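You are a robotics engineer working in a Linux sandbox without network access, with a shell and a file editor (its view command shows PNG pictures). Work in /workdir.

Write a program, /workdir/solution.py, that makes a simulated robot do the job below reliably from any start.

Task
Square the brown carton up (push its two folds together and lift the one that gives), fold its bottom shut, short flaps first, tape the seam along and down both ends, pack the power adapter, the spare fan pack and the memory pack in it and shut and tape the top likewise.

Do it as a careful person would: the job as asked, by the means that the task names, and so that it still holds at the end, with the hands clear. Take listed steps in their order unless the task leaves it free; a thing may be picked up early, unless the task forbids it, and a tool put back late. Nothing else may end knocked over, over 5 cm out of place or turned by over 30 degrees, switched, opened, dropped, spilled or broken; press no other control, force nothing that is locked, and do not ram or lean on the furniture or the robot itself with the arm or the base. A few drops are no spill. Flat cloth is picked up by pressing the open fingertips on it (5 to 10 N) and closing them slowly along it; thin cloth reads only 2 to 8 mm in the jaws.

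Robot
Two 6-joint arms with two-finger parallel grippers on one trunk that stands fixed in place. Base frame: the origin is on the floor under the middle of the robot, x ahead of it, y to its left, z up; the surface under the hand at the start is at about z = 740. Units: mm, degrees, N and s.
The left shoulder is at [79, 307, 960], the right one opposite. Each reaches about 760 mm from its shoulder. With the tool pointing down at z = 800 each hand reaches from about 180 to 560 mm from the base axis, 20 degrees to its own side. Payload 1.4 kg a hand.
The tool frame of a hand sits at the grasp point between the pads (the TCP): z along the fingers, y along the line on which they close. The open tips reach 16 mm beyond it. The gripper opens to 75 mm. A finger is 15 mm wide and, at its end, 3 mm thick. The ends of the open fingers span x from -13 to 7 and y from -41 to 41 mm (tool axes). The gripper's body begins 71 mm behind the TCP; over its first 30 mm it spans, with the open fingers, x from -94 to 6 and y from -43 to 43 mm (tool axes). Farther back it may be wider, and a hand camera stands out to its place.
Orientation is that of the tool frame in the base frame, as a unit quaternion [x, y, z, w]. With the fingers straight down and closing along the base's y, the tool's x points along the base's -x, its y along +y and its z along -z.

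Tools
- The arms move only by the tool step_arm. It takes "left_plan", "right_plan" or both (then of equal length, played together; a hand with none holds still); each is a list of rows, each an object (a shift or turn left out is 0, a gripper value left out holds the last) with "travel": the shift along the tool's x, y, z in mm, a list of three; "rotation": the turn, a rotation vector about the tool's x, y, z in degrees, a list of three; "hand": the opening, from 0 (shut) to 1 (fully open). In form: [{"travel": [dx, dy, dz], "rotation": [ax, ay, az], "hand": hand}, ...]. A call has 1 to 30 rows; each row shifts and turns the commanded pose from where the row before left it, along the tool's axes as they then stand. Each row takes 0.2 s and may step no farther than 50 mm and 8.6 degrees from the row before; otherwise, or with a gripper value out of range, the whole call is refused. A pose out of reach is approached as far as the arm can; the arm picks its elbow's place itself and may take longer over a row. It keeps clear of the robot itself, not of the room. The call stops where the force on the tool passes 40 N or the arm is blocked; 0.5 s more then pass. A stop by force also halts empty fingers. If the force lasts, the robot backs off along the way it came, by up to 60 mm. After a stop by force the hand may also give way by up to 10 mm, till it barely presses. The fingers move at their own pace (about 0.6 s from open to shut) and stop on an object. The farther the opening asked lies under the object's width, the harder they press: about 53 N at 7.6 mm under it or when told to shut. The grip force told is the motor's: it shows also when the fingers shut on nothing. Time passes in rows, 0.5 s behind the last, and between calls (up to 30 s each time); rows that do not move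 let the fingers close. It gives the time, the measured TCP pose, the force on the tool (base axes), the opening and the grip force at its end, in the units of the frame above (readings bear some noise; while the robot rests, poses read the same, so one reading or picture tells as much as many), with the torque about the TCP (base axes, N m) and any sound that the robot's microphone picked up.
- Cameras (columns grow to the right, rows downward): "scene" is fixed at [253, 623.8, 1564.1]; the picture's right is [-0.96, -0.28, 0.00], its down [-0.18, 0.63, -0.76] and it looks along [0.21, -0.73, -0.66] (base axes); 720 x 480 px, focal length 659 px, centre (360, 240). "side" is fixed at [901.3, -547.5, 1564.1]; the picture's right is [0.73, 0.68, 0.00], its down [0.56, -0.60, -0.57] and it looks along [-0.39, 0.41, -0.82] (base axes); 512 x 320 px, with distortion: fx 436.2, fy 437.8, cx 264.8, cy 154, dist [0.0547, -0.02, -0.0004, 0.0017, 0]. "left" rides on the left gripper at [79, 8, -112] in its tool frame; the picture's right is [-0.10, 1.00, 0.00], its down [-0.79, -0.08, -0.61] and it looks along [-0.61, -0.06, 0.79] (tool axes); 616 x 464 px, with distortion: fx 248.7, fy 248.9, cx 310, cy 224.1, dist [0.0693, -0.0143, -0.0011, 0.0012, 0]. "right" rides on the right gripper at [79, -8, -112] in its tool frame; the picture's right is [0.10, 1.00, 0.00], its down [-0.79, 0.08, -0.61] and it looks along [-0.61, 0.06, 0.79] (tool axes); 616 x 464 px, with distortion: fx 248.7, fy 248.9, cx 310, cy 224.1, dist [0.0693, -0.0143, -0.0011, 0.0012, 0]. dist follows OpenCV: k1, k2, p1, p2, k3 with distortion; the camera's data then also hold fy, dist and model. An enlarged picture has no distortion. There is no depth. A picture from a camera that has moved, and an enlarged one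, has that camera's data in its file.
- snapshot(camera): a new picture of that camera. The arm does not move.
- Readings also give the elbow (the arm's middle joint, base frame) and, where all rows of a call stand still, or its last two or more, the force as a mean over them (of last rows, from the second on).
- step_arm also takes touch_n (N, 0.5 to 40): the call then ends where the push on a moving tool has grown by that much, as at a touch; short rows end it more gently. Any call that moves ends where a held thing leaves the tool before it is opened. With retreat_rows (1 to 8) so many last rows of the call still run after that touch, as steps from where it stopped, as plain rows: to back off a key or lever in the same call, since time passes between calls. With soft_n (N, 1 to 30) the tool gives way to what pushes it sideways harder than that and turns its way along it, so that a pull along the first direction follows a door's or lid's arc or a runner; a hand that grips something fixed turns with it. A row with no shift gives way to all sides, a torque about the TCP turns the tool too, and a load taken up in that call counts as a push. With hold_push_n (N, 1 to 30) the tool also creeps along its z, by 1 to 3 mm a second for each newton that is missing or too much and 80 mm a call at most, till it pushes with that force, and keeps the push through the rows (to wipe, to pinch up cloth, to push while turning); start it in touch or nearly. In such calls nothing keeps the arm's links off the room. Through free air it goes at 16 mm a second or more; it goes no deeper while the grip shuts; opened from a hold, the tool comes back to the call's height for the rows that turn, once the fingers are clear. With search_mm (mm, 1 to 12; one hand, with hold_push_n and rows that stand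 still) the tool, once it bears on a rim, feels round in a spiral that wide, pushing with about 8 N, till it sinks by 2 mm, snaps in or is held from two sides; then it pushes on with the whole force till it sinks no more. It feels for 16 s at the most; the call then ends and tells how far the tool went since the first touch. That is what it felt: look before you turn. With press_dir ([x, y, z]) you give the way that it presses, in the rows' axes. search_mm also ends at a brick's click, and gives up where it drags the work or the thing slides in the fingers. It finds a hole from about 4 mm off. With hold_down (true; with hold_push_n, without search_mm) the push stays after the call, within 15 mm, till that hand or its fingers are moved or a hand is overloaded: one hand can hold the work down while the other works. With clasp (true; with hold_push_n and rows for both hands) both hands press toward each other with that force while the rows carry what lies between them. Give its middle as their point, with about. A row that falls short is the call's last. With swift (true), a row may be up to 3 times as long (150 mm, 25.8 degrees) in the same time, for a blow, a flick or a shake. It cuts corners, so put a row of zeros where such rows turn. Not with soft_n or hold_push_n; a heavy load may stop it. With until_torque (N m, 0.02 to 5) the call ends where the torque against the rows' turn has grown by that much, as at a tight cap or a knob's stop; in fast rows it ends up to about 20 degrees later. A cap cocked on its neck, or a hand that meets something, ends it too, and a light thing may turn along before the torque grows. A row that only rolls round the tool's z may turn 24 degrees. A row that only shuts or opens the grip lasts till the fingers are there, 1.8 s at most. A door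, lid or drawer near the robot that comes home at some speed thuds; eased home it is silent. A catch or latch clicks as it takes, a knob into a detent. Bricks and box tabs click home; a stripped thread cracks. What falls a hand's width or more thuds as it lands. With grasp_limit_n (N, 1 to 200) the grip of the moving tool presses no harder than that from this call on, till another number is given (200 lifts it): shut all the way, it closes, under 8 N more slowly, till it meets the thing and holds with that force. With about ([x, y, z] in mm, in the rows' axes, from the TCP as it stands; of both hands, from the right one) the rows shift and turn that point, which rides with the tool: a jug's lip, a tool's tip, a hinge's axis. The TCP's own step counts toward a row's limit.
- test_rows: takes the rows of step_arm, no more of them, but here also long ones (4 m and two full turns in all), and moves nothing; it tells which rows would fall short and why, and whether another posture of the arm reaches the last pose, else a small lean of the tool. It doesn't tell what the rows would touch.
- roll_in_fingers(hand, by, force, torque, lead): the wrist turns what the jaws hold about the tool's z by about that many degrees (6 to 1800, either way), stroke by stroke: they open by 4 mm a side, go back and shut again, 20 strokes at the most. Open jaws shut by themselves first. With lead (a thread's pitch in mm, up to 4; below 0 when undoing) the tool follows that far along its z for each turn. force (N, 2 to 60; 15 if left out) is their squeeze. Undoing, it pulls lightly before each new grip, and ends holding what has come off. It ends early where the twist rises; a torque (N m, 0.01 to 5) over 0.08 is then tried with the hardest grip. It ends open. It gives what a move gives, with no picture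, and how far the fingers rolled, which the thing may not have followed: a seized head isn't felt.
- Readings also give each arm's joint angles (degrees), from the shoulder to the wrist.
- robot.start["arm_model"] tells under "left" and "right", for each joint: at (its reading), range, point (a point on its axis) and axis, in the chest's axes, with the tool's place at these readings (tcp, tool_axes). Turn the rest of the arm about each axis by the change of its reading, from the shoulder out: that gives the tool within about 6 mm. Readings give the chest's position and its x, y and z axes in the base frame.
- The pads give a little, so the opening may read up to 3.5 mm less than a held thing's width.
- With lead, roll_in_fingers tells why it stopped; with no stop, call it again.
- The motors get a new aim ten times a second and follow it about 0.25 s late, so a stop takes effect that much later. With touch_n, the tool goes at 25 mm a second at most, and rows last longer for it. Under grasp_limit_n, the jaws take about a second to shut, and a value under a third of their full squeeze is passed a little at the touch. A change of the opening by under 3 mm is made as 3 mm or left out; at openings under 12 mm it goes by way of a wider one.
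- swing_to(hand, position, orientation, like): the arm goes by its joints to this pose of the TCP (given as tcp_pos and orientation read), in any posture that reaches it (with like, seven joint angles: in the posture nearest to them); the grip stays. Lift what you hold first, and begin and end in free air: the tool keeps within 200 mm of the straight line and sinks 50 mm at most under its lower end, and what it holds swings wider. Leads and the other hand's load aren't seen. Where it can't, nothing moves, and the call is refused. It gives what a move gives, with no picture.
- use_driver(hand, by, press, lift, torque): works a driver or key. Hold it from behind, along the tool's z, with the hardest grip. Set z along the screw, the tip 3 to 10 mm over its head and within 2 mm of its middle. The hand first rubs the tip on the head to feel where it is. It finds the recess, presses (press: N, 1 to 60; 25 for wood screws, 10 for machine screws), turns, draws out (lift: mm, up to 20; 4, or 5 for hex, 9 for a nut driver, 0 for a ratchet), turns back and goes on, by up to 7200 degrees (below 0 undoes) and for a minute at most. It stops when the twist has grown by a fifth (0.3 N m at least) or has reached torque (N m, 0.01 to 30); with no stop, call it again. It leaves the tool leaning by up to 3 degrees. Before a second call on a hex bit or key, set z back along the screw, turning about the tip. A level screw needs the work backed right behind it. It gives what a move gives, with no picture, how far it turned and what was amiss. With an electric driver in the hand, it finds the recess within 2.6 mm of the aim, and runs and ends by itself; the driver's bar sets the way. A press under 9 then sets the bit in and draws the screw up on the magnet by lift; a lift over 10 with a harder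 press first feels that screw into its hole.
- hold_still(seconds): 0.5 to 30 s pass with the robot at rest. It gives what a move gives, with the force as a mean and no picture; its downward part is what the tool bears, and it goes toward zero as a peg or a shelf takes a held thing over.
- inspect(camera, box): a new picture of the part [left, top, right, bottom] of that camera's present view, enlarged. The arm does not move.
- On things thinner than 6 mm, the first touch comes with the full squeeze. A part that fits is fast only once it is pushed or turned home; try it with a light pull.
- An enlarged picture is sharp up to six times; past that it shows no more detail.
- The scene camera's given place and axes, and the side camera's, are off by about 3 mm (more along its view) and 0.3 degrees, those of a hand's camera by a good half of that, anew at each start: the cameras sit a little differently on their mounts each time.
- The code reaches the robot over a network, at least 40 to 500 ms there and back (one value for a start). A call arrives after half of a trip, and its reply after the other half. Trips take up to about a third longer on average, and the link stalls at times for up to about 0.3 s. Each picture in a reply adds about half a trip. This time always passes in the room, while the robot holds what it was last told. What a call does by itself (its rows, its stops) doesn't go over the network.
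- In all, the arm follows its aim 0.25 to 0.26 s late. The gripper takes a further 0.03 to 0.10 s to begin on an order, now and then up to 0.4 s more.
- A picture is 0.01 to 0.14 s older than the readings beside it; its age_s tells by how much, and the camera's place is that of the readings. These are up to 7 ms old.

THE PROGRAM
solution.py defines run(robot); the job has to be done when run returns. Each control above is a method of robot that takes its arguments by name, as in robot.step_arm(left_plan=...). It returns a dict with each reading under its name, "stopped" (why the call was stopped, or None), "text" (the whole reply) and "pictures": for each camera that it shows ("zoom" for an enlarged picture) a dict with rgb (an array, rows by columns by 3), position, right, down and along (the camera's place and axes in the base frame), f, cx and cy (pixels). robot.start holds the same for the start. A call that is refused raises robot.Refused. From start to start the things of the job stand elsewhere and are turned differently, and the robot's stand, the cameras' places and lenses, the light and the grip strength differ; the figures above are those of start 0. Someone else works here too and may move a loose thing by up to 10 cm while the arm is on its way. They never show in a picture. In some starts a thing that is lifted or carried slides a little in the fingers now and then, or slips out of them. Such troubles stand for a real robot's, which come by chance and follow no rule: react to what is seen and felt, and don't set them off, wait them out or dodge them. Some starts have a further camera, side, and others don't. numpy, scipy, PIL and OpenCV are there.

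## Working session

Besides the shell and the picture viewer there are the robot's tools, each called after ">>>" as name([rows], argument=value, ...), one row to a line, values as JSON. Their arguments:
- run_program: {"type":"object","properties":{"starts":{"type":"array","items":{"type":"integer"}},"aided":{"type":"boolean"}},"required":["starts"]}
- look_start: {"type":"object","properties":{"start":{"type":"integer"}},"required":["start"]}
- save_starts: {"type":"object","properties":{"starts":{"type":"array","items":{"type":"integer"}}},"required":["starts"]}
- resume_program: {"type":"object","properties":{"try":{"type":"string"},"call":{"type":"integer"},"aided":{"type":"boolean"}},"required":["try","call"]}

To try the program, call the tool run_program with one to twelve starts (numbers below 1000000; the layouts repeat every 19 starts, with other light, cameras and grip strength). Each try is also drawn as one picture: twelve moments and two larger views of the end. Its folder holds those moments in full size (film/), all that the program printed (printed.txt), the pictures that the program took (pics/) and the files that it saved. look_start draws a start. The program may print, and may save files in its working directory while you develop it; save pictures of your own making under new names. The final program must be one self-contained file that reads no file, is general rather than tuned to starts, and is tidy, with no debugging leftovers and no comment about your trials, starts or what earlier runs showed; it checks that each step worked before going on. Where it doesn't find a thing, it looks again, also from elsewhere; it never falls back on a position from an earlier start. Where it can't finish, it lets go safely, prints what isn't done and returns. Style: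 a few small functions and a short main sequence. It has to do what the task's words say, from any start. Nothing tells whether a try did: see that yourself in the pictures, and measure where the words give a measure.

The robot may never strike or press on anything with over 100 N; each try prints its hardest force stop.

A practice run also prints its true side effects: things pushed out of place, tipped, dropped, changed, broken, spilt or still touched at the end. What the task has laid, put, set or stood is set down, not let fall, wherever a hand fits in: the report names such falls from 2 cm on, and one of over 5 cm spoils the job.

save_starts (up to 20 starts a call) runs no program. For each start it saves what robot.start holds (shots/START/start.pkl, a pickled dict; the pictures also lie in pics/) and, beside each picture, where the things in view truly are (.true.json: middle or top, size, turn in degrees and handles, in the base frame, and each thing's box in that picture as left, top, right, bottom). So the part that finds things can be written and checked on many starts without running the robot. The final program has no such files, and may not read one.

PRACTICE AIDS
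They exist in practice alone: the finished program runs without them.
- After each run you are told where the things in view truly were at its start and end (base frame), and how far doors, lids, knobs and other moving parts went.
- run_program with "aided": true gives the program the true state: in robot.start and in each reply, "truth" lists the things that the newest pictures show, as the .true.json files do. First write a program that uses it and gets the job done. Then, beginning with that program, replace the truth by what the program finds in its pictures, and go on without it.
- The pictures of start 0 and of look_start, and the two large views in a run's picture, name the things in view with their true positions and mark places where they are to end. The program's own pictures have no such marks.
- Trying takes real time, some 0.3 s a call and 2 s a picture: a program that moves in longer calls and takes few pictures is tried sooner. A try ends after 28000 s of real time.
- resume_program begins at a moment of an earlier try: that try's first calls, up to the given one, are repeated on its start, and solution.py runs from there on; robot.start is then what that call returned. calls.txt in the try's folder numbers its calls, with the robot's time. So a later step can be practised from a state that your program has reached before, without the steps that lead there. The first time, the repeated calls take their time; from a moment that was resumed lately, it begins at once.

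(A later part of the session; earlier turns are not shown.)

```bash
cd /workdir && cat src/c_vision.py
```

```text
# ---------------------------------------------------------------- pictures

class SceneCamera:
    name, SPREAD, PLAY = 'scene', (3, 3, 4, 0.3, 0.3, 0.3), np.full(6, 0.03)

    def __init__(self):
        self.errors = np.zeros(6)

    def correct(self, change):
        self.errors = self.errors + change

    @staticmethod
    def camera(given, errors):
        return nudged(given, errors)


class View:
    """A picture without lens distortion, and which of its pixels are free of the robot and of other things."""

    def __init__(self, eye, picture):
        axes = np.column_stack([picture['right'], picture['down'], picture['along']])
        self.eye, self.given = eye, pose(picture['position'], Rotation.from_matrix(axes).as_matrix())
        self.place = eye.camera(self.given, eye.errors)
        self.f = np.array([picture['f'], picture.get('fy', picture['f'])], float)
        self.centre = np.array([picture['cx'], picture['cy']]) - 0.5
        height, width = picture['rgb'].shape[:2]
        K = np.array([[self.f[0], 0, self.centre[0]], [0, self.f[1], self.centre[1]], [0, 0, 1]])
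        u, v = cv2.initUndistortRectifyMap(K, np.array(picture.get('dist', np.zeros(5))), None, K, (width, height), cv2.CV_32FC1)
        self.rgb = cv2.GaussianBlur(cv2.remap(picture['rgb'].astype(np.float32), u, v, cv2.INTER_LINEAR), (0, 0), 0.7)
        self.inside = ((u > 1) & (v > 1) & (u < width - 2) & (v < height - 2)).astype(np.float32)
        self.free, self.ground = self.inside.copy(), np.median(self.rgb, (0, 1))

    def pixels(self, local):
        return local[..., :2] / np.maximum(local[..., 2:], 5.0) * self.f + self.centre

    def project(self, points):
        return self.pixels(apply(inv(self.place), points))

    def hide(self, corners, spread):
        """Mark what a convex thing covers as not seen."""
        local = apply(inv(self.place), corners)
        if local[:, 2].max() > 20:
            hull = cv2.convexHull(np.clip(self.pixels(local), -5000, 5000).astype(np.int32))
            cv2.fillConvexPoly(self.free, hull, 0)
            cv2.polylines(self.free, [hull], True, 0, 2 * spread + 1)

    def hide_arm(self, arm):
        for part in hand_parts(arm.name, arm.width)[:3 if arm is self.eye else 4]:
            self.hide(apply(arm.place, part), 5)
        frames = link_frames(arm.name, arm.q)
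        spine = [mount(arm.name), *(apply(frames[k], p) for k, p in ((0, (0, 0, 0)), (1, (0, 0, 0)), (1, (-60, 0, 0)), (2, (0, 0, 0)),
                                                                     (3, (0, 0, 0)), (5, (-44, 0, -135))))]
        for a, b in zip(spine, spine[1:]):
            for middle in apply(inv(self.place), np.linspace(a, b, 8)):
                if middle[2] > 40 and arm is not self.eye:
                    cv2.circle(self.free, np.int32(self.pixels(middle)).tolist(), int(58 * self.f[0] / middle[2]), 0, -1)
        if arm is self.eye:
            self.free[int(self.centre[1] + 0.3 * self.f[1]):] = 0

    def tint(self):
        """Logarithms of red, green and blue against the board's."""
        return np.moveaxis(np.log((self.rgb + 8) / (self.ground + 8)).astype(np.float32), -1, 0)


def sample(image, pixels):
    flat = np.asarray(pixels, np.float32).reshape(-1, pixels.shape[-2], 2)
    return cv2.remap(image, flat[..., 0], flat[..., 1], cv2.INTER_LINEAR).reshape(pixels.shape[:-1] + image.shape[2:])


def commonest(colours):
    logs = np.log(colours + 8)
    logs -= 0.8 * logs.mean(1, keepdims=True)
    alike = cdist(logs, logs) < 0.06
    return np.median(colours[alike[alike.sum(1).argmax()]], 0)


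def ramp(value, low, high):
    return np.clip((value - low) / (high - low), 0, 1).astype(np.float32)


# Each of these gives how much each pixel looks like a part of the thing, and how much like that thing alone.

def carton_colours(view):
    r, _, b = np.moveaxis(view.rgb, -1, 0)
    brown = ramp((r - b) / (r + b + 12), -0.04, 0.3)
    return brown, brown


def gun_colours(view):
    r, g, _ = np.moveaxis(view.rgb, -1, 0)
    return carton_colours(view)[0], ramp((r - g) / (r + g + 12), 0.17, 0.3)


def board_colours(view):
    _, g, b = view.tint()
    grey = ramp(b + 3 * (b - g), -0.8, 0.25)
    return grey, 0.25 * grey


def black_colours(view):
    r, g, b = view.tint()
    dark = ramp(-np.maximum(np.maximum(r, g), b), 0.15, 1.0)
    return dark, dark


def printed_colours(view, ink):
    r, g, b = view.tint()
    return np.maximum(ink, np.maximum(ramp(r + g + b, 0.2, 1.4), ramp(r - b, 0.04, 0.25))), ink


def blue_colours(view):
    r, g, b = view.tint()
    return printed_colours(view, ramp(np.minimum(b - r, 2.5 * (b - g)), 0.1, 0.6))


def green_colours(view):
    r, g, b = view.tint()
    return printed_colours(view, ramp(np.minimum(g - r, g - b), 0.05, 0.3))


def outline(view, parts, outlined=None, spacing=3.5):
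    """Points on the outline of convex parts (corners in the camera's frame), as shares between two corners, with outward normals.

    Parts after the first outlined ones only hide these."""
    hulls, ends, shares, normals, first = [], [np.zeros((0, 2), int)], [np.zeros(0)], [np.zeros((0, 2))], 0
    for corners in parts:
        if corners[:, 2].min() > 15:
            pixels = view.pixels(corners)
            order = cv2.convexHull(pixels.astype(np.float32), returnPoints=False)[:, 0]
            sides = np.roll(pixels[order], -1, 0) - pixels[order]
            lengths = np.linalg.norm(sides, axis=1) + 1e-9
            outward = sides[:, ::-1] * (1, -1) / lengths[:, None]
            run = np.r_[0, np.cumsum(np.minimum(lengths, 600))]
            at = np.arange(spacing / 2, run[-1], spacing)
            k = np.searchsorted(run, at) - 1
            hulls.append((outward, (pixels[order] * outward).sum(1), first + len(corners)))
            ends.append(first + np.c_[order[k], np.roll(order, -1)[k]])
            shares.append((at - run[k]) / np.diff(run)[k])
            normals.append(outward[k])
        first += len(corners)
    ends, shares, normals = np.vstack(ends), np.concatenate(shares)[:, None], np.vstack(normals)
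    pixels = outline_pixels(view, parts, ends, shares)
    keep = (pixels > 2).all(1) & (pixels < np.array(view.free.shape[::-1]) - 3).all(1) & (ends[:, 0] < sum(map(len, parts[:outlined])))
    for (outward, limits, last), out in itertools.product(hulls, (0.3, 2.0, 5.0)):
        keep &= ((pixels + out * normals) @ outward.T - limits).max(1) > 0.6 * (ends[:, 0] >= last)
    return ends[keep], shares[keep], normals[keep]


def outline_pixels(view, parts, ends, shares):
    corners = np.vstack(parts)
    return view.pixels(corners[ends[:, 0]] * (1 - shares) + corners[ends[:, 1]] * shares)


def edges_near(view, likeness, pixels, normals, reach):
    """Along each normal: how far off the thing's edge is, and how clear it is (below 0 where it is hidden)."""
    steps = np.arange(-reach - 4, reach + 4.1, 0.5)
    lines = pixels[:, None] + steps[:, None] * normals[:, None]
    kernel = np.r_[np.linspace(0.5, 1, 8), 0, -np.linspace(1, 0.5, 8)][None] / 6
    drop = cv2.filter2D(sample(likeness, lines), -1, kernel)[:, 8:-8]
    clear = cv2.erode(sample(view.free, lines), np.ones((1, 13)))[:, 8:-8] > 0.99
    steps = steps[8:-8]
    peaks = clear & (drop >= np.roll(drop, 1, 1)) & (drop >= np.roll(drop, -1, 1))
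    peaks[:, [0, -1]] = False
    score = np.where(peaks, drop * (1 - 0.5 * (steps / reach) ** 2), 0)
    best = np.clip(score.argmax(1), 1, len(steps) - 2)
    a, b, c = (drop[np.arange(len(best)), best + k] for k in (-1, 0, 1))
    offset = steps[best] + np.clip(0.25 * (a - c) / np.minimum(a - 2 * b + c, -1e-6), -0.25, 0.25)
    return offset, np.where(clear[:, len(steps) // 2], np.where(score.max(1) > 0, b, 0), -1)


Fit = collections.namedtuple('Fit', 'change covariance share count')


def fit_outline(view, thing, shape, expected):
    """Find the change x, of expected covariance, at which the parts shape(x) match the picture."""
    likeness, prior, x = thing.colours(view)[0], inv(expected), np.zeros(len(expected))
    for reach in (28, 22, 16, 12, 9, 6, 4, 4):
        parts = shape(x)
        ends, shares, normals = outline(view, parts, thing.outlined)
        if len(ends) < 8:
            return Fit(x, expected, 0.0, 0)
        pixels = outline_pixels(view, parts, ends, shares)
        J = np.column_stack([((outline_pixels(view, shape(x + 0.05 * e), ends, shares) - pixels) * normals).sum(1) / 0.05
                             for e in np.eye(len(x))])
        offset, clearness = edges_near(view, likeness, pixels, normals, reach)
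        trust, step = ramp(clearness, 0.1, 0.4), np.zeros(len(x))
        for scale in reach * np.array([0.6, 0.4, 0.3, 0.2, 0.2]):
            miss = offset - J @ step
            weight = trust / (1 + (miss / scale) ** 2) ** 2 / (1.3 + 0.35 * reach) ** 2
            information = J.T @ (J * weight[:, None]) + prior
            step = np.linalg.solve(information, J.T @ (weight * offset) - prior @ x)
        x = x + step
    count = int(((np.abs(miss) < 2.0) & (trust > 0.3)).sum())
    return Fit(x, inv(information), count / max((clearness >= 0).sum(), 1), count)


def likely_places(view, thing, middle, values, reach, cell_size=4):
    """The best few places for a thing: its outline is slid over the picture as that falls on the level of its middle."""
    likeness, mark = thing.colours(view)
    steps = np.arange(-reach - thing.radius - 30, reach + thing.radius + 30, cell_size)
    grid = middle[:3, 3] + lattice(steps, steps, 0)
    pixels = view.project(grid)
    free = sample(view.free, pixels) * (apply(inv(view.place), grid)[..., 2] > 30)
    evidence, marked = ((sample(image, pixels) * free).astype(np.float32) for image in (likeness - 0.5, mark))
    distance = np.linalg.norm(grid - middle[:3, 3], axis=-1)
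    allowed = thing.cell.on_board(grid, -130 if thing.fallen else -30) & (distance < reach)
    turns, scores = [nudged(middle, np.r_[np.zeros(5), yaw]) for yaw in thing.yaws], []
    for T in turns:
        stamp = np.zeros((int(2 * thing.radius + 120) // cell_size | 1,) * 2, np.float32)
        for part in thing.parts(values)[:thing.outlined]:
            rays = apply(T, part) - view.place[:3, 3]
            shadow = view.place[:3, 3] + rays * (middle[2, 3] - view.place[2, 3]) / np.minimum(rays[:, 2:], -20) - middle[:3, 3]
            cv2.fillConvexPoly(stamp, cv2.convexHull(np.int32(np.round(shadow[:, :2] / cell_size + len(stamp) // 2))), 1)
        areas = stamp, stamp - cv2.erode(stamp, np.ones((7, 7))), cv2.dilate(stamp, np.ones((7, 7))) - stamp
        whole, inner, outer = (area / max(area.sum(), 1) for area in areas)
        edged, filled = cv2.filter2D(evidence, -1, inner - outer, borderType=0), cv2.filter2D(marked, -1, whole, borderType=0)
        scores.append(np.where(allowed & (filled > 0.08), edged + filled - 0.03 * distance / reach, -1))
    scores, places = np.array(scores), []
    while len(places) < 4 and scores.max() > 0.15:
        k, row, column = np.unravel_index(scores.argmax(), scores.shape)
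        places.append(pose(grid[row, column], turns[k][:3, :3]))
        scores[max(k - 1, 0):k + 2, max(row - 6, 0):row + 7, max(column - 6, 0):column + 7] = -1
    return places


# ---------------------------------------------------------------- the things

TOP = 748.0
FOUND = np.array([20, 20, 0.7, 0.4, 0.4, 10])
ROLLER = np.array([141.5, -50.5, 0])
LYING = np.array([[0, 0, -1.0], [1, 0, 0], [0, -1, 0]])


def lying_at(thing, x, y, yaw=0.0, tilt=np.eye(3)):
    """The pose of a thing that rests on the board."""
    return flat_pose(x, y, TOP - (np.vstack(thing.parts()) @ tilt[2]).min(), yaw) @ pose(R=tilt)


class Thing:
    """A thing with the corners of its convex parts in its own frame. Its place is None while it is not known.

    Its guesses are other pairs of place and values that it may have, till a view tells them apart."""

    outlined, RESTS = None, [np.eye(3), rot(X, 90)]

    def __init__(self, cell, name, colours, shape, yaws, weight=0.0, middle=(0, 0, 0)):
        self.cell, self.name, self.colours, self.shape, self.yaws = cell, name, colours, shape, yaws
        self.weight, self.middle = weight, middle
        self.place, self.values, self.guesses, self.fallen = None, np.zeros(0), [], False

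    def parts(self, values=None):
        return self.shape

    def skin(self, values=None):
        return np.vstack([part[::len(part) // 20 * 2 + 1] for part in self.parts(values)])

    @property
    def radius(self):
        return np.linalg.norm(self.skin(), axis=1).max()

    def box(self):
        return box_around(self.place, self.skin())

    def matches(self, fit):
        return fit.share > {self.cell.board: 0.55, self.cell.gun: 0.63}.get(self, 0.7) and fit.count > 22

    def offset(self, place, values):
        """How far a guess lies from what is believed."""
        return cdist(apply(place, self.skin(values)), apply(self.place, self.skin())).min(1).max()

    def expect(self, spread, *guesses):
        (self.place, self.values), *self.guesses = guesses
        self.cell.belief.reset(self, spread)

    def fall(self, place):
        """It may have come to rest in any of its ways, or lean on something."""
        self.expect((20, 20, 7, 11, 11, 10), *[(lying_at(self, *place[:2, 3], heading(place), R), self.values) for R in self.RESTS])

    def correct(self, change):
        if self.place is not None:
            self.place, self.values = nudged(self.place, change), self.values + change[6:]


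class Gun(Thing):
    """Its x runs from the handle to the nose and its z along the reel's hub. Its parts are reel, roller, handle and the plate under them,
    which only hides the others."""

    outlined = 3
    RESTS = [rot(Y, pitch) @ rot(X, roll) for pitch, roll in ((0, 0), (0, 180), (-21, -90), (-6, 90), (-12, -50), (-12, -130), (18, 0), (18, 180))]

    def __init__(self, cell):
        handle = np.vstack([block((-152, -29, -13), (-23, -7, 14)), block((-152, -26, -16), (-23, -10, 17))])
        plate = np.array([(x, y, z) for x, y in ((-40, -40), (-40, 14), (72, 14), (150, -50), (143, -60)) for z in (-29, -27)])
        shape = [drum(36, 9, 54, -24, 26), drum(*ROLLER[:2], 12, -24, 24, 8), handle, plate]
        super().__init__(cell, 'tape gun', gun_colours, shape, range(0, 360, 12), 5.2, (20, -5, -3))


class Carton(Thing):
    """Its values are the skew (0 when square) and the angles of the flaps: left, right, front, back at +Z, then at -Z."""

    def __init__(self, cell):
        super().__init__(cell, 'carton', carton_colours, None, range(-36, 37, 6))
        self.values = np.r_[88.0, np.zeros(8)]

    @property
    def lies(self):
        return abs(self.place[2, 2]) < 0.5

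    @property
    def floored(self):
        """Whether the flaps at -Z are shut."""
        return min(self.values[7:]) > 60

    @property
    def depth(self):
        return 47 if self.floored else 121

    def fall(self, place):
        """It may stand or lie now, and be skewed."""
        x, y, yaw, skews = *place[:2, 3], heading(place), (0,) if self.floored else (3, 20, 45, 88)
        guesses = [(flat_pose(x, y, TOP + self.depth, yaw), skew) for skew in skews[:2]]
        guesses += [(flat_pose(x, y, TOP + 3.5 + 75 * cos(skew), yaw - 90) @ pose(R=LYING), skew) for skew in skews]
        self.expect(np.r_[20, 20, 3, 1, 1, 10, 8, np.full(8, 5.0)], *[(T, np.r_[skew, self.values[1:]]) for T, skew in guesses])

    def parts(self, values=None):
        skew, *flaps = self.values if values is None else values
        across, parts = np.array([sin(skew), cos(skew), 0]), []
        for k, (middle, way, length, height) in enumerate(((110 * X, across, 75, 41.5), (-110 * X, -across, 75, 41.5),
                                                           (75 * across, -X, 110, 45.5), (-75 * across, X, 110, 45.5))):
            out = np.array([way[1], -way[0], 0])
            middle = middle + 1.75 * out
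            parts.append(middle + CORNERS @ np.array([length * way, 1.75 * out, height * Z]))
            for up, fold in ((Z, flaps[k]), (-Z, flaps[k + 4])):
                along, face = cos(fold) * up - sin(fold) * out, cos(fold) * out + sin(fold) * up
                parts.append(middle + height * up + 38 * along + CORNERS @ np.array([(length - 2) * way, 1.75 * face, 38 * along]))
        return parts


class Belief:
    """A Kalman filter over the errors of arms and cameras and the places of things."""

    def __init__(self):
        self.spans, self.covariance = {}, np.zeros((0, 0))

    def reset(self, item, spread):
        if item not in self.spans:
            self.spans[item] = len(self.covariance) + np.arange(len(spread))
            self.covariance = np.pad(self.covariance, (0, len(spread)))
        self.covariance[self.spans[item]] = self.covariance[:, self.spans[item]] = 0
        self.loosen(item, spread)

    def loosen(self, item, spread):
        span = self.spans[item][:len(spread)]
        self.covariance[span, span] += np.square(spread)

    def link(self, view, thing, place):
        """How a thing's look in a picture hangs on all that is estimated, and the covariance to expect of that look."""
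        eye = view.eye
        J = np.column_stack([nudge_between(place, view.place @ inv(eye.camera(view.given, eye.errors + 0.01 * e)) @ place) / 0.01
                             for e in np.eye(len(eye.errors))])
        A = np.zeros((len(self.spans[thing]), len(self.covariance)))
        A[:, self.spans[thing]], A[:6, self.spans[eye]] = np.eye(len(A)), J
        expected = A @ self.covariance @ A.T + 1e-4 * np.eye(len(A))
        expected[:6, :6] += J * eye.PLAY ** 2 @ J.T
        return A, expected

    def fit(self, view, thing, place, values):
        def shape(x):
            T = inv(view.place) @ nudged(place, x)
            return [apply(T, part) for part in thing.parts(values + x[6:])]
        return fit_outline(view, thing, shape, self.link(view, thing, place)[1])

    def best_fits(self, view, thing, guesses):
        """Fit, place and values of each guess that suits a view about as well as the best match, in the order given.

        A view that shows little of the thing rules out little."""
        fits = [(self.fit(view, thing, *guess), *guess) for guess in guesses]
        scores = [fit.share ** 3 * fit.count for fit, *_ in fits]
        best = max([score for (fit, *_), score in zip(fits, scores) if thing.matches(fit)], default=math.inf)
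        return [fit for fit, score in zip(fits, scores) if score > np.clip(best - 8, 0.5 * best, 0.85 * best)]

    def update(self, view, thing, fit):
        A, expected = self.link(view, thing, thing.place)
        gain = self.covariance @ A.T @ inv(expected)
        self.covariance -= gain @ (expected - fit.covariance) @ gain.T
        for item, span in self.spans.items():
            item.correct(gain[span] @ fit.change)
        view.place = view.eye.camera(view.given, view.eye.errors)
```

```bash
cd /workdir && cat src/e_look.py src/h_pack.py src/j_main.py
```

```text
# ---------------------------------------------------------------- looking for things

TURNS = np.array([rot(Z, way) @ rot(Y, lean) @ rot(Z, roll - way) @ DOWN for lean in range(0, 76, 15)
                  for way in np.linspace(0, 360, 1 + lean // 3, endpoint=False) for roll in range(0, 360, 20)])
SIGHT = unit((-0.22, 0, 1))
SURE = 4.0
PUSHED = (8, 8, 0.5, 0.3, 0.3, 4)


def outlooks(arm, target, distance):
    """The free joint angles at which the hand's camera faces the target, from this far or, if there are but few, from nearer and farther."""
    q = np.zeros((0, 6))
    for share in (1, 0.8, 1.25, 0.65, 1.5):
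        more = arm.joints(pose(target, TURNS) @ pose(-share * distance * SIGHT - (79, 0, -112)))
        more = more[joint_margin(more) > 8]
        q = np.vstack([q, more[arm.clearance(more) > 20]]) if len(more) else q
        if len(q) > 25:
            break
    return q


def viewpoint(arm, thing, target, distance, tried=(), along=None):
    """Joint angles from which the hand's camera has a free view of the target: near by, but unlike those tried."""
    q = outlooks(arm, target, distance)
    if len(q) == 0:
        raise Trouble(f'the {arm.name} hand cannot get a view of the {thing.name}')
    eyes = apply(arm.tool(q), (79, 0, -112))
    rays = np.linspace(eyes, target, 10)[:-1]
    others, radii = arm.other.balls(arm.other.q)
    gaps = [(cdist(rays.reshape(-1, 3), others) - radii - 40).min(1).reshape(rays.shape[:-1])]
    gaps += [box_gap(rays, box) - 15 for box in arm.cell.obstacles(but=[thing])[1:]]
    cost = np.linalg.norm((q - arm.order) * LEVERS, axis=1) + 30 * np.maximum(-np.min(gaps, (0, 1)), 0)
    cost += 100 * np.maximum(35 - arm.clearance(q), 0) + 40 * arm.cell.dice.random(len(q))
    cost += 2500 * (1 - (target - eyes) @ unit(-Z if along is None else along) / np.linalg.norm(target - eyes, axis=1))
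    for earlier in tried:
        cost += 15 * np.maximum(80 - np.linalg.norm((q - earlier) * (1, 1, 1, 1, 1.5, 0.6), axis=1), 0)
    return q[cost.argmin()]


def find(arm, thing, distance=260, along=None, sure=SURE, spot=(0, 0, 0)):
    """Look with a hand's camera, from one place after another, till the thing's place is known well. Returns the last view."""
    cell, tried = arm.cell, []
    cell.belief.loosen(thing, PUSHED)
    spots = itertools.cycle(SIDE[arm.name] * np.array([(70, 320, 0), (-40, 300, 0), (0, 0, 0), (0, -250, 0)]))
    for attempt in range(8):
        searching = thing.place is None or (attempt > 3 and thing is not cell.carton)
        near = lying_at(thing, *apply(cell.board.place, next(spots))[:2]) if searching else None
        target, away = (near, 420) if searching else (thing.place, distance + 20 * attempt)
        tried.append(viewpoint(arm, thing, apply(target, spot), away, tried, along))
        arm.go(arm.tool(tried[-1]))
        view = cell.view(arm)
        doubt = cell.see(view, thing, near, 380 if thing.fallen else 280)
        spot_packs(cell, view, target)
        if doubt < sure:
            return view
        if doubt == math.inf and (thing.fallen or thing in cell.packs and attempt > 0 and not searching):
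            thing.fall(thing.place)
        if attempt % 2:
            cell.see(cell.view(cell.scene), thing, near, 450)
    raise Trouble(f'the {thing.name} is not found')


def spot_packs(cell, view, near):
    """Search a view for the packs whose places are not known."""
    for pack in cell.packs:
        if pack.place is None:
            cell.see(view, pack, lying_at(pack, *near[:2, 3]), 480)


def glance(thing, *eyes):
    """Measure a thing anew with cameras that stay where they are. Tells whether one of them saw it."""
    cell = thing.cell
    cell.belief.loosen(thing, PUSHED)
    return min(cell.see(cell.view(eye), thing) for eye in eyes) < 2.5 * SURE


def approach(thing, width, goals):
    """Bring hands to the places that goals() gives by a thing, and follow the thing if a full view shows that it has been moved meanwhile."""
    cell, settled = thing.cell, False
    for _ in range(5):
        before, arms = (thing.place, thing.values), goals()
        for arm, T in arms.items():
            arm.go(T, None if arm.held else width)
        if settled or glance(thing, cell.scene, *arms) and thing.offset(*before) < 15:
            return
        find(next(iter(arms)), thing, 220 + 0.8 * thing.radius)
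        settled = thing.offset(*before) < 15
    raise Trouble(f'the {thing.name} does not lie still')


def check_hold(arm):
    """Measure how the held thing sits in the jaws. Tells whether it is still about where it was gripped."""
    cell, thing = arm.cell, arm.held
    cell.belief.reset(thing, np.full(6 + len(thing.values), 5.0))
    seen = cell.see(cell.view(arm), thing, reach=0) < 3 * SURE
    if seen:
        arm.hold = inv(thing.place) @ arm.place
    return seen


def rest(arm):
    """Go out of the way."""
    arm.go(pose((290, 400 * SIDE[arm.name], 990), rot(Z, 20 * SIDE[arm.name]) @ DOWN))
    arm.anchor()


def find_flat_carton(cell):
    """Search the table before the robot with the scene camera, then with the hands' cameras."""
    near, tried = pose((450, -150, TOP + 6), LYING), []
    view = cell.view(cell.scene)
    for arm in (cell.right, cell.left) * 3:
        if cell.see(view, cell.carton, near, 350) < 10:
            return
        tried.append(viewpoint(arm, cell.carton, near[:3, 3], 420, tried))
        arm.go(arm.tool(tried[-1]))
        view = cell.view(arm)
        if cell.see(view, cell.carton, near, 350) > 10:
            rest(arm)
            view = cell.view(cell.scene)
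    raise Trouble('the carton is not found')


def calibrate(arm, looks=4):
    """Look at the flat carton from many sides, which shows the errors of the arm's readings."""
    cell, tried, seen = arm.cell, [], 0
    while seen < looks:
        if len(tried) > 2 * looks:
            raise Trouble(f'the {arm.name} camera does not see the carton')
        tried.append(viewpoint(arm, cell.carton, cell.carton.place[:3, 3], 340, tried, (0.3, -0.3 * SIDE[arm.name], -1)))
        arm.go(arm.tool(tried[-1]))
        view = cell.view(arm)
        seen += cell.see(view, cell.carton) < SURE
        cell.see(view, cell.board)
        spot_packs(cell, view, cell.board.place)


def survey(cell):
    find_flat_carton(cell)
    cell.board.place = flat_pose(*cell.carton.place[:2, 3], TOP, 0)
    cell.belief.reset(cell.board, (40, 40, 0.5, 0.1, 0.1, 4))
    for arm in (cell.left, cell.right):
        rest(arm)
    view = cell.view(cell.scene)
    cell.see(view, cell.board)
    cell.see(view, cell.gun, lying_at(cell.gun, *cell.board.place[:2, 3]), 480)
    spot_packs(cell, view, cell.board.place)
    for arm, things in ((cell.right, [cell.gun]), (cell.left, cell.packs)):
        calibrate(arm)
        for thing in things:
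            find(arm, thing, 300, sure=1.5 * SURE)
        rest(arm)


# ---------------------------------------------------------------- carrying things, and packing

SLANTS = ((0, 0), (0, 10), (0, -10), (0.5, -16), (-0.5, 16), (0.6, -24), (-0.6, 24))
BERTHS = {'power adapter': (37, 0, 20), 'fan pack': (-29, 0, -20), 'memory pack': (-22, 26, -12)}


def room_at(arm, thing, T, more=(), width=None):
    """What the joints and the open hand have to spare at these poses by a thing, and on the way off. Below 0 it won't do."""
    rolled = roll_of(thing.place) != 0
    q, above = arm.joints(np.array([T, backed(T, 45)] if rolled else [T])), arm.joints(raised(T, 60))
    (board, half), *boxes = arm.cell.obstacles(but=[thing])
    gap = arm.clearance(q, width or (55 if rolled else 75), [(raised(board, -10), half), *boxes, *more])
    return np.minimum(np.minimum(joint_margin(q), joint_margin(above)) - 4, gap - 2).min(0)


def take(arm, thing, choose_hold, width, thickness, force, away=raised):
    """Grip a thing that lies on the board, by the hold that choose_hold() gives, and lift it a little.

    Tilted jaws are pressed down, so that the lower finger sweeps the board and the upper one does not miss a pack."""
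    approach(thing, width, lambda: {arm: away(thing.place @ choose_hold(), 60)})
    hold = choose_hold()
    T = thing.place @ hold
    arm.move(away(T, 38), step=15)
    arm.move(T if thing is arm.cell.gun else raised(T, -25 * abs(T[2, 1])), step=8)
    arm.stay(8, 0, grasp_limit_n=force)
    if not -5 < arm.width - thickness < 4 + 25 * math.hypot(hold[0, 1], hold[2, 1]):
        arm.stay(4, width)
        arm.move(away(T, 60), step=12)
        raise Trouble(f'the {thing.name} is not gripped')
    arm.source = thing.place
    arm.carry(thing, hold)
    arm.move(raised(T, 15), step=6, turn=4)


def let_go(arm, width):
    T = arm.aim
    arm.held.expect(np.r_[4, 4, 1, 0.4, 0.4, 3], (arm.place @ inv(arm.hold), arm.held.values))
    arm.carry(None)
    arm.move(T, step=15, turn=5)
    arm.stay(5, width)


def put(arm, place, width, away=raised):
    """Lay what a hand holds on the board."""
    thing, T = arm.held, place @ arm.hold
    arm.move(raised(T, 15), step=15, turn=4)
    arm.move(raised(T, -1), step=5)
    let_go(arm, width)
    thing.place = lying_at(thing, *thing.place[:2, 3], heading(thing.place))
    arm.move(away(T, 60), step=15)


def put_back(arm):
    """Lay what a hand holds where it came from, or nearer if that was off the board. The reach may ask for a turn or a nearer place."""
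    shifts = (0, -50) if arm.cell.on_board(arm.source[:3, 3], 0) else (-80, -40, 0)
    places = np.array([nudged(arm.source, np.r_[x, 0, 0, 0, 0, turn]) for x in shifts for turn in (0, 20, -20, 45, -45, 90, -90)])
    spare = joint_margin(arm.joints(np.array([places, raised(places, 60)]) @ arm.hold)).min(0)
    place = places[np.minimum(spare, 2).argmax()]
    arm.go(raised(place @ arm.hold, 60))
    put(arm, place, min(arm.width + 30, 75))


def size_of(pack, roll=0):
    return np.abs(rot(X, roll) @ (2 * pack.skin().max(0)))


def roll_of(place):
    """0 for a pack that lies flat, 90 for one that stands on its side."""
    return 90 * round(angle(place[2, 1], place[2, 2]) / 90)


def pack_holds(pack, leans=(42, 45), slants=((0, 0),), roll=0):
    """Holds across a pack, with the fingers leaning along it. For more reach they may be tilted across it and swung about its middle."""
    length, width, height = size_of(pack, roll)
    deep, holds = 24 if roll else height, []
    for (tilt, swing), lean, end in itertools.product(slants, leans, (0, 180)):
        slant = pose((0, 0, max((width / 2 + 14) * abs(sin(tilt * deep)) - 3, 0)), rot(Z, end + swing) @ rot(X, tilt * deep))
        along = length / 2 - 42 if swing else 40 - length / 2 - 16 * sin(lean)
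        holds.append(slant @ tip_at((along, 0, height / 2 - deep + 5), aim((-sin(lean), 0, -cos(lean)), X)))
    return pose(R=rot(X, -roll)) @ np.array(holds)


def shifting_holds(arm, pack):
    """The plainest holds by which a hand can take a pack where it lies."""
    holds = pack_holds(pack, (8, 16, 0, 24, -8, 32, -16, 40, -24, 46), SLANTS, roll_of(pack.place))
    room = room_at(arm, pack, pack.place @ holds)
    return holds[room > np.clip(room.max() - 2, -3, 0)][:16]


def squared(thing, holds):
    """These holds as they will be once the closing jaws have turned the thing square to them."""
    up, closing = thing.place[2, :3], holds[..., :3, 1]
    return pose(R=rot(up, np.degrees(np.arctan(closing[..., 0] / (closing @ np.cross(up, X)))))) @ holds


def best_hold(arm, thing, holds, goal=None):
    """The first of the holds that leaves most to spare where the thing lies and where it is to go."""
    room = room_at(arm, thing, thing.place @ holds) if len(holds) else np.array([-9])
    if goal is not None:
        room = np.minimum(room, room_at(arm, thing, goal @ squared(thing, holds)))
    if room.max() < -3:
        raise Trouble(f'the {thing.name} lies where it cannot be gripped')
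    return holds[np.argmax(np.minimum(room, 6))]


def packable(pack, place, spare=3):
    """Whether the left hand can take a pack from there as it must go into the carton."""
    carton = box_around(station(pack.cell), CORNERS * (120, 90, 121))
    return roll_of(place) == 0 and room_at(pack.cell.left, pack, place @ pack_holds(pack), [carton]).max() > spare


def hemmed_in(pack, place):
    """How many of the packs could not be packed if this one lay there."""
    here, pack.place = pack.place, place
    count = sum(not packable(other, other.place) for other in pack.cell.packs)
    pack.place = here
    return count


def in_the_way(pack, places):
    """How far a pack at these places would reach in where the carton is to be opened, or to be stood and turned over."""
    cell, carton = pack.cell, pack.cell.carton
    zones = [box_around(station(cell), block((-135, -115, -400), (135, 150, 0)))]
    if carton.lies:
        zones.append(box_around(under(carton), block((-125, -330, -200), (125, 165, 200))))
    rim = np.vstack([pack.skin(), pack.skin() * (0, 1, 1)])
    return -np.min([box_gap(apply(places, rim), zone).min(-1) for zone in zones], 0)


def room_round(thing, places):
    """How far a thing at these places would be from the other things and from the board's edge."""
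    corners = apply(places, np.vstack([thing.skin() * (a, 1, 1) for a in (1, 0.4, 0)]))
    gaps = np.min([box_gap(corners, box).min(-1) for box in thing.cell.obstacles(but=[thing])[1:]], 0)
    return np.where(thing.cell.on_board(corners, -12).all(-1), gaps, -1)


def pushes_at(thing):
    """Pushes from all sides, at the middle or near an end: where each begins, its way, and about where it leaves the thing."""
    corners = apply(thing.place, thing.parts()[0])
    middle = corners.mean(0)
    for R, share in itertools.product(rot(Z, np.arange(0, 360, 20)), (0, 0.6, -0.6)):
        ahead, across, _ = ((corners - middle) @ R).T
        aside = share * across.max()
        yield middle + R @ (ahead.min() - 20, aside, 0), R[:, 0], nudged(thing.place, np.r_[(55 - abs(aside)) * R[:, 0], 0, 0, -aside])


def shove(thing, worth_at):
    """Push a thing that cannot be gripped with the finger tips, toward a place that is free and worth much."""
    cell, pushes = thing.cell, list(pushes_at(thing))
    places, boxes = np.array([place for *_, place in pushes]), [box_around(thing.place, part) for part in thing.parts()] + cell.obstacles()[:1]
    worth = worth_at(places) + 2 * np.minimum(room_round(thing, places), 25)
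    for arm in cell.arms.values():
        rest(arm)
    for k, arm in itertools.product(np.argsort(-worth)[:27], cell.arms.values()):
        start, way, place = pushes[k]
        T = tip_at(start, TURNS)
        T = T[joint_margin(arm.joints(np.array([T, pose(80 * way) @ T]))).min(0) > 6]
        room = np.minimum(room_at(arm, thing, T, boxes, 1), room_at(arm, thing, pose(80 * way) @ T, width=1)) if len(T) else [0]
        if max(room) > 2:
            T = T[np.argmax(np.minimum(room, 6) - 2 * T[:, 2, 2])]
            arm.go(raised(T, 70), 0)
            arm.move(*[pose(along * way + up * Z) @ T for along, up in ((0, 0), (80, 0), (65, 10), (65, 70))], step=8)
            thing.fall(place)
            rest(arm)
            return
    raise Trouble(f'the {thing.name} lies out of reach')


def reach_at(pack, places):
    """What the joints of the better placed arm would have to spare, were it to take a pack from these places."""
    T = places[:, None] @ pack_holds(pack, (8, 24, 40), SLANTS, roll_of(pack.place))
    return np.minimum(np.max([joint_margin(arm.joints(T)).max(1) for arm in pack.cell.arms.values()], 0), 25)


def parking(arm, pack, holds):
    """The best free place to which a hand can shift a pack by one of these holds, so that all can be packed; or None."""
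    cell, here = pack.cell, pack.place
    x, y, turn = (a.ravel() for a in np.meshgrid(np.arange(-150, 151, 25), np.arange(60, 411, 25), np.arange(-90, 91, 15)))
    places = lying_at(pack, x + cell.board.place[0, 3], y + cell.board.place[1, 3], heading(here) + turn)
    gaps, spare = room_round(pack, places), joint_margin(cell.left.joints(places[:, None] @ pack_holds(pack))).max(1)
    cost = np.linalg.norm(places[:, :2, 3] - here[:2, 3], axis=1) + np.abs(turn) + 6 * np.maximum(45 - gaps, 0)
    cost += 6 * np.maximum(45 - spare, 0) + 30 * np.maximum(in_the_way(pack, places) + 12, 0) * (arm is cell.left)
    allowed = (gaps > 15) & (joint_margin(arm.joints(places[:, None] @ holds)) > 8).any(1)
    best = [k for k in sorted(np.flatnonzero(allowed), key=cost.__getitem__)[:150] if room_at(arm, pack, places[k] @ holds).max() > 3]
    return places[min(best, key=lambda k: cost[k] + 250 * hemmed_in(pack, places[k]))] if best else None


def park(pack):
    """Shift a pack to a better place, if a hand can, and look where it lies then. One on its side is let go aslant, to sink down flat."""
    cell, roll = pack.cell, roll_of(pack.place)
    width, flat = size_of(pack, roll)[1], lying_at(pack, 0, 0)
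    for arm, tilt in itertools.product((cell.left, cell.right), (roll - 48, roll + 48) if roll else (0,)):
        if arm is cell.right:
            rest(cell.left)
        holds, aslant = shifting_holds(arm, pack), inv(flat) @ lying_at(pack, 0, 0, 0, rot(X, tilt))
        place = parking(arm, pack, aslant @ squared(pack, holds))
        if place is not None:
            take(arm, pack, lambda: best_hold(arm, pack, holds, place @ aslant), width + 29, width, 18)
            arm.carry(pack, squared(pack, arm.hold))
            arm.move(raised(arm.aim, 44), step=20)
            arm.go(raised(place @ aslant @ arm.hold, 59))
            put(arm, place @ aslant, width + 25, backed if roll else raised)
            break
    rest(cell.right)
    find(cell.left, pack, 280)


def make_room(cell):
    """Shift the packs that lie in the carton's way, or so that they could not be packed from there."""
    for lap, pack in itertools.product(range(4), cell.packs):
        if pack.fallen:
            find(cell.left, pack, 280)
        if lap == 2 and in_the_way(pack, pack.place) > 25:
            shove(pack, lambda places: -3 * in_the_way(pack, places))
            find(cell.left, pack, 280)
        if in_the_way(pack, pack.place) > 0 or not packable(pack, pack.place):
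            park(pack)
    if max(in_the_way(pack, pack.place) for pack in cell.packs) > 25:
        raise Trouble("a pack lies in the carton's way")


def stow(cell, pack):
    """Lay a pack in the open carton, well away from the left flap. The hand goes in aslant, with its camera."""
    arm, carton = cell.left, cell.carton
    (length, width, height), (side, floor, tilt) = size_of(pack), BERTHS[pack.name]
    take(arm, pack, lambda: best_hold(arm, pack, pack_holds(pack)), width + 25, width, 18)
    berth = pose((length / 2 - 101, side, floor - 41 + (height * cos(tilt) + width * abs(sin(tilt))) / 2), rot(X, tilt))
    inside = berth @ pack_holds(pack, [45])[0]
    way = [pose((x, y, z), inside[:3, :3]) for x, y, z in ((40, side / 2, 165), (-25, side / 2, 142), (-59, side / 2, 110), (-59, side, floor + 15))]
    arm.move(raised(arm.aim, 40), step=15)
    approach(carton, None, lambda: {arm: carton.place @ way[0]})
    arm.move(*[carton.place @ T for T in way[1:]], step=12)
    arm.move(carton.place @ inside, step=6)
    let_go(arm, width + 12)
    arm.move(*[carton.place @ T for T in way[::-1]], step=12)


def lies_inside(pack):
    """Whether a look down into the carton shows the pack's colour there, and not just card in the shade."""
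    cell, spots = pack.cell, lattice(range(-106, 107, 4), range(-72, 73, 4), -15)
    for aside in (0, 0.25, -0.25):
        view = find(cell.left, cell.carton, 330, cell.carton.place[:3, :3] @ (-abs(aside), aside, -1), 2 * SURE)
        cell.single_out(view, pack)
        pixels = view.project(apply(cell.carton.place, spots))
        colours = sample(view.rgb, pixels).reshape(-1, 3)
        unlike_card = np.ptp(np.log((colours + 8) / (commonest(colours) + 8)), axis=1) > 0.2
        area = 16 * (unlike_card & (sample(pack.colours(view)[1] * view.inside, pixels).ravel() > 0.3)).sum()
        if area > 0.2 * np.prod(size_of(pack)[:2]):
            return True
    return False


def pack_in(cell, name):
    pack, = (pack for pack in cell.packs if pack.name == name)
    for _ in range(4):
        if box_gap(pack.place[:3, 3], cell.carton.box()) < 10 and lies_inside(pack):
            cell.packs.remove(pack)
            return
        recentre(cell)
        find(cell.left, pack, 280)
        for shifted in [pack, pack, *cell.packs]:
            if not packable(pack, pack.place):
                park(shifted)
        if packable(pack, pack.place, -3):
            stow(cell, pack)
        else:
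            shove(pack, lambda places: 3 * reach_at(pack, places))
    raise Trouble(f'the {name} does not end up in the carton')


# ---------------------------------------------------------------- the job

def draw_back(arm):
    """Set down what a hand holds, and lift the hand clear."""
    aboves = [arm.eased(raised(backed(arm.place, back), 60), margin=4) for back in (25, 0)]
    above = max(aboves, key=lambda T: min(arm.clearance(arm.joints(T), boxes=arm.cell.obstacles()[1:3]), 10))
    if arm.pressing:
        arm.lift_off(above)
    elif arm.held is arm.cell.carton:
        set_down(arm, station(arm.cell))
    elif arm.held:
        arm.move(above, step=12)
        put_back(arm)
    else:
        if arm.cell.last[arm.name + '_grip_force'] > 5 and arm.width > 1.5:
            arm.stay(4, arm.width + 30)
        arm.move(above, step=12)


def withdraw(cell):
    """Bring both hands to rest, empty."""
    for action, arm in itertools.product((draw_back, rest), (cell.left, cell.right)):
        for _ in range(3):
            with contextlib.suppress(Trouble):
                action(arm)
                break


def attempt(cell, step, *arguments, tries=7):
    """Do a step; after trouble draw back, look at the carton and take the step up again. Tells whether it was done."""
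    for count in range(tries):
        try:
            if count and step is not survey:
                look_at_flaps(cell)
            step(cell, *arguments)
            return True
        except Trouble as trouble:
            print(f'Trouble: {trouble}.')
            withdraw(cell)
    return False


STEPS = [('find the things', survey), ('make room', make_room), ('square the carton up', set_up),
         ('fold its bottom shut', shut_flaps), ('tape its bottom', tape), ('turn it over', turn_over),
         *[(f'pack the {name}', pack_in, name) for name in BERTHS],
         ('fold its top shut', shut_flaps), ('tape its top', tape)]


def run(robot):
    cell, left_to_do = Cell(robot), list(STEPS)
    while left_to_do and attempt(cell, *left_to_do[0][1:]):
        left_to_do.pop(0)
    if cell.gun_home is not None and not attempt(cell, return_gun):
        left_to_do.append(('put the tape gun back',))
    withdraw(cell)
    print('Not done: ' + ', '.join(step[0] for step in left_to_do) + '.' if left_to_do else 'The carton is packed and taped.')
```

```bash
cd /workdir && cat pics.sh dev/replay.py; ls runs/117_start169 | head -20; ./pics.sh 169 2 1.0 25 35 41 68
```

```text
#!/bin/bash
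# pics.sh start cols scale n1 n2 ...: montage of pictures of the newest try of that start
cd /workdir; d=$(ls -d runs/*start$1 | tail -1); c=$2; s=$3; shift 3; f=""
for n in "$@"; do f="$f $d/s$(printf %03d $n).jpg"; done
python3 tools_view.py v/a.png $c $s $f
"""replay.py RUN n1 n2 ...: redo logged looks offline"""
import sys,os
exec(open('/workdir/dev/lib.py').read())
os.chdir('/tmp'); _ov=overlay
src=open('/workdir/src/z_dbg.py').read(); exec(src[:src.index('_see, _update')]); print=builtins.print
def replay(f,verbose=True):
    d=load(f); st=d['state']; c=Cell(Counted(type('R',(),dict(start=st['cell']['last'],Refused=None)))); restore(c,st)
    t={i.name:i for i in [c.board,c.carton,c.gun]+c.packs}[d['thing']]; eye=c.scene if d['eye']=='scene' else c.arms[d['eye']]
    v=c.prepared(eye,d['picture']); fits=[]; F=Belief.fit
    def fit(self,view,thing,place,values):
        r=F(self,view,thing,place,values); fits.append((r,(place,values))); return r
    Belief.fit=fit; r=c.see(v,t,*d['args'],**d['options']); Belief.fit=F
    if verbose: print(f[-8:-4],t.name,[(round(a.share,2),a.count) for a,_ in fits],round(r,1),against_truth(t))
    if r>1e9 and fits:
        a,p=max(fits,key=lambda p:p[0].share*p[0].count); t.place,t.values=p; t.correct(a.change)
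    return c,v,t,r
if __name__=='__main__':
    ims=[]
    for n in sys.argv[2:]:
        c,v,t,r=replay(glob.glob(f'/workdir/runs/{sys.argv[1]}*/s{int(n):03d}.pkl')[0])
        ims+=[overlay(v,[t],n),np.uint8(255*t.colours(v)[0]*(0.5+0.5*v.free))[...,None].repeat(3,2)]
    sheet(ims,4 if len(ims)>2 else 2,0.75 if len(ims)>2 else 1.2)
calls.txt
cp_surveyed.pkl
film
film.png
log.txt
pics
printed.txt
s001.jpg
s001.pkl
s002.jpg
s002.pkl
s003.jpg
s003.pkl
s004.jpg
s004.pkl
s005.jpg
s005.pkl
s006.jpg
s006.pkl
s007.jpg
```

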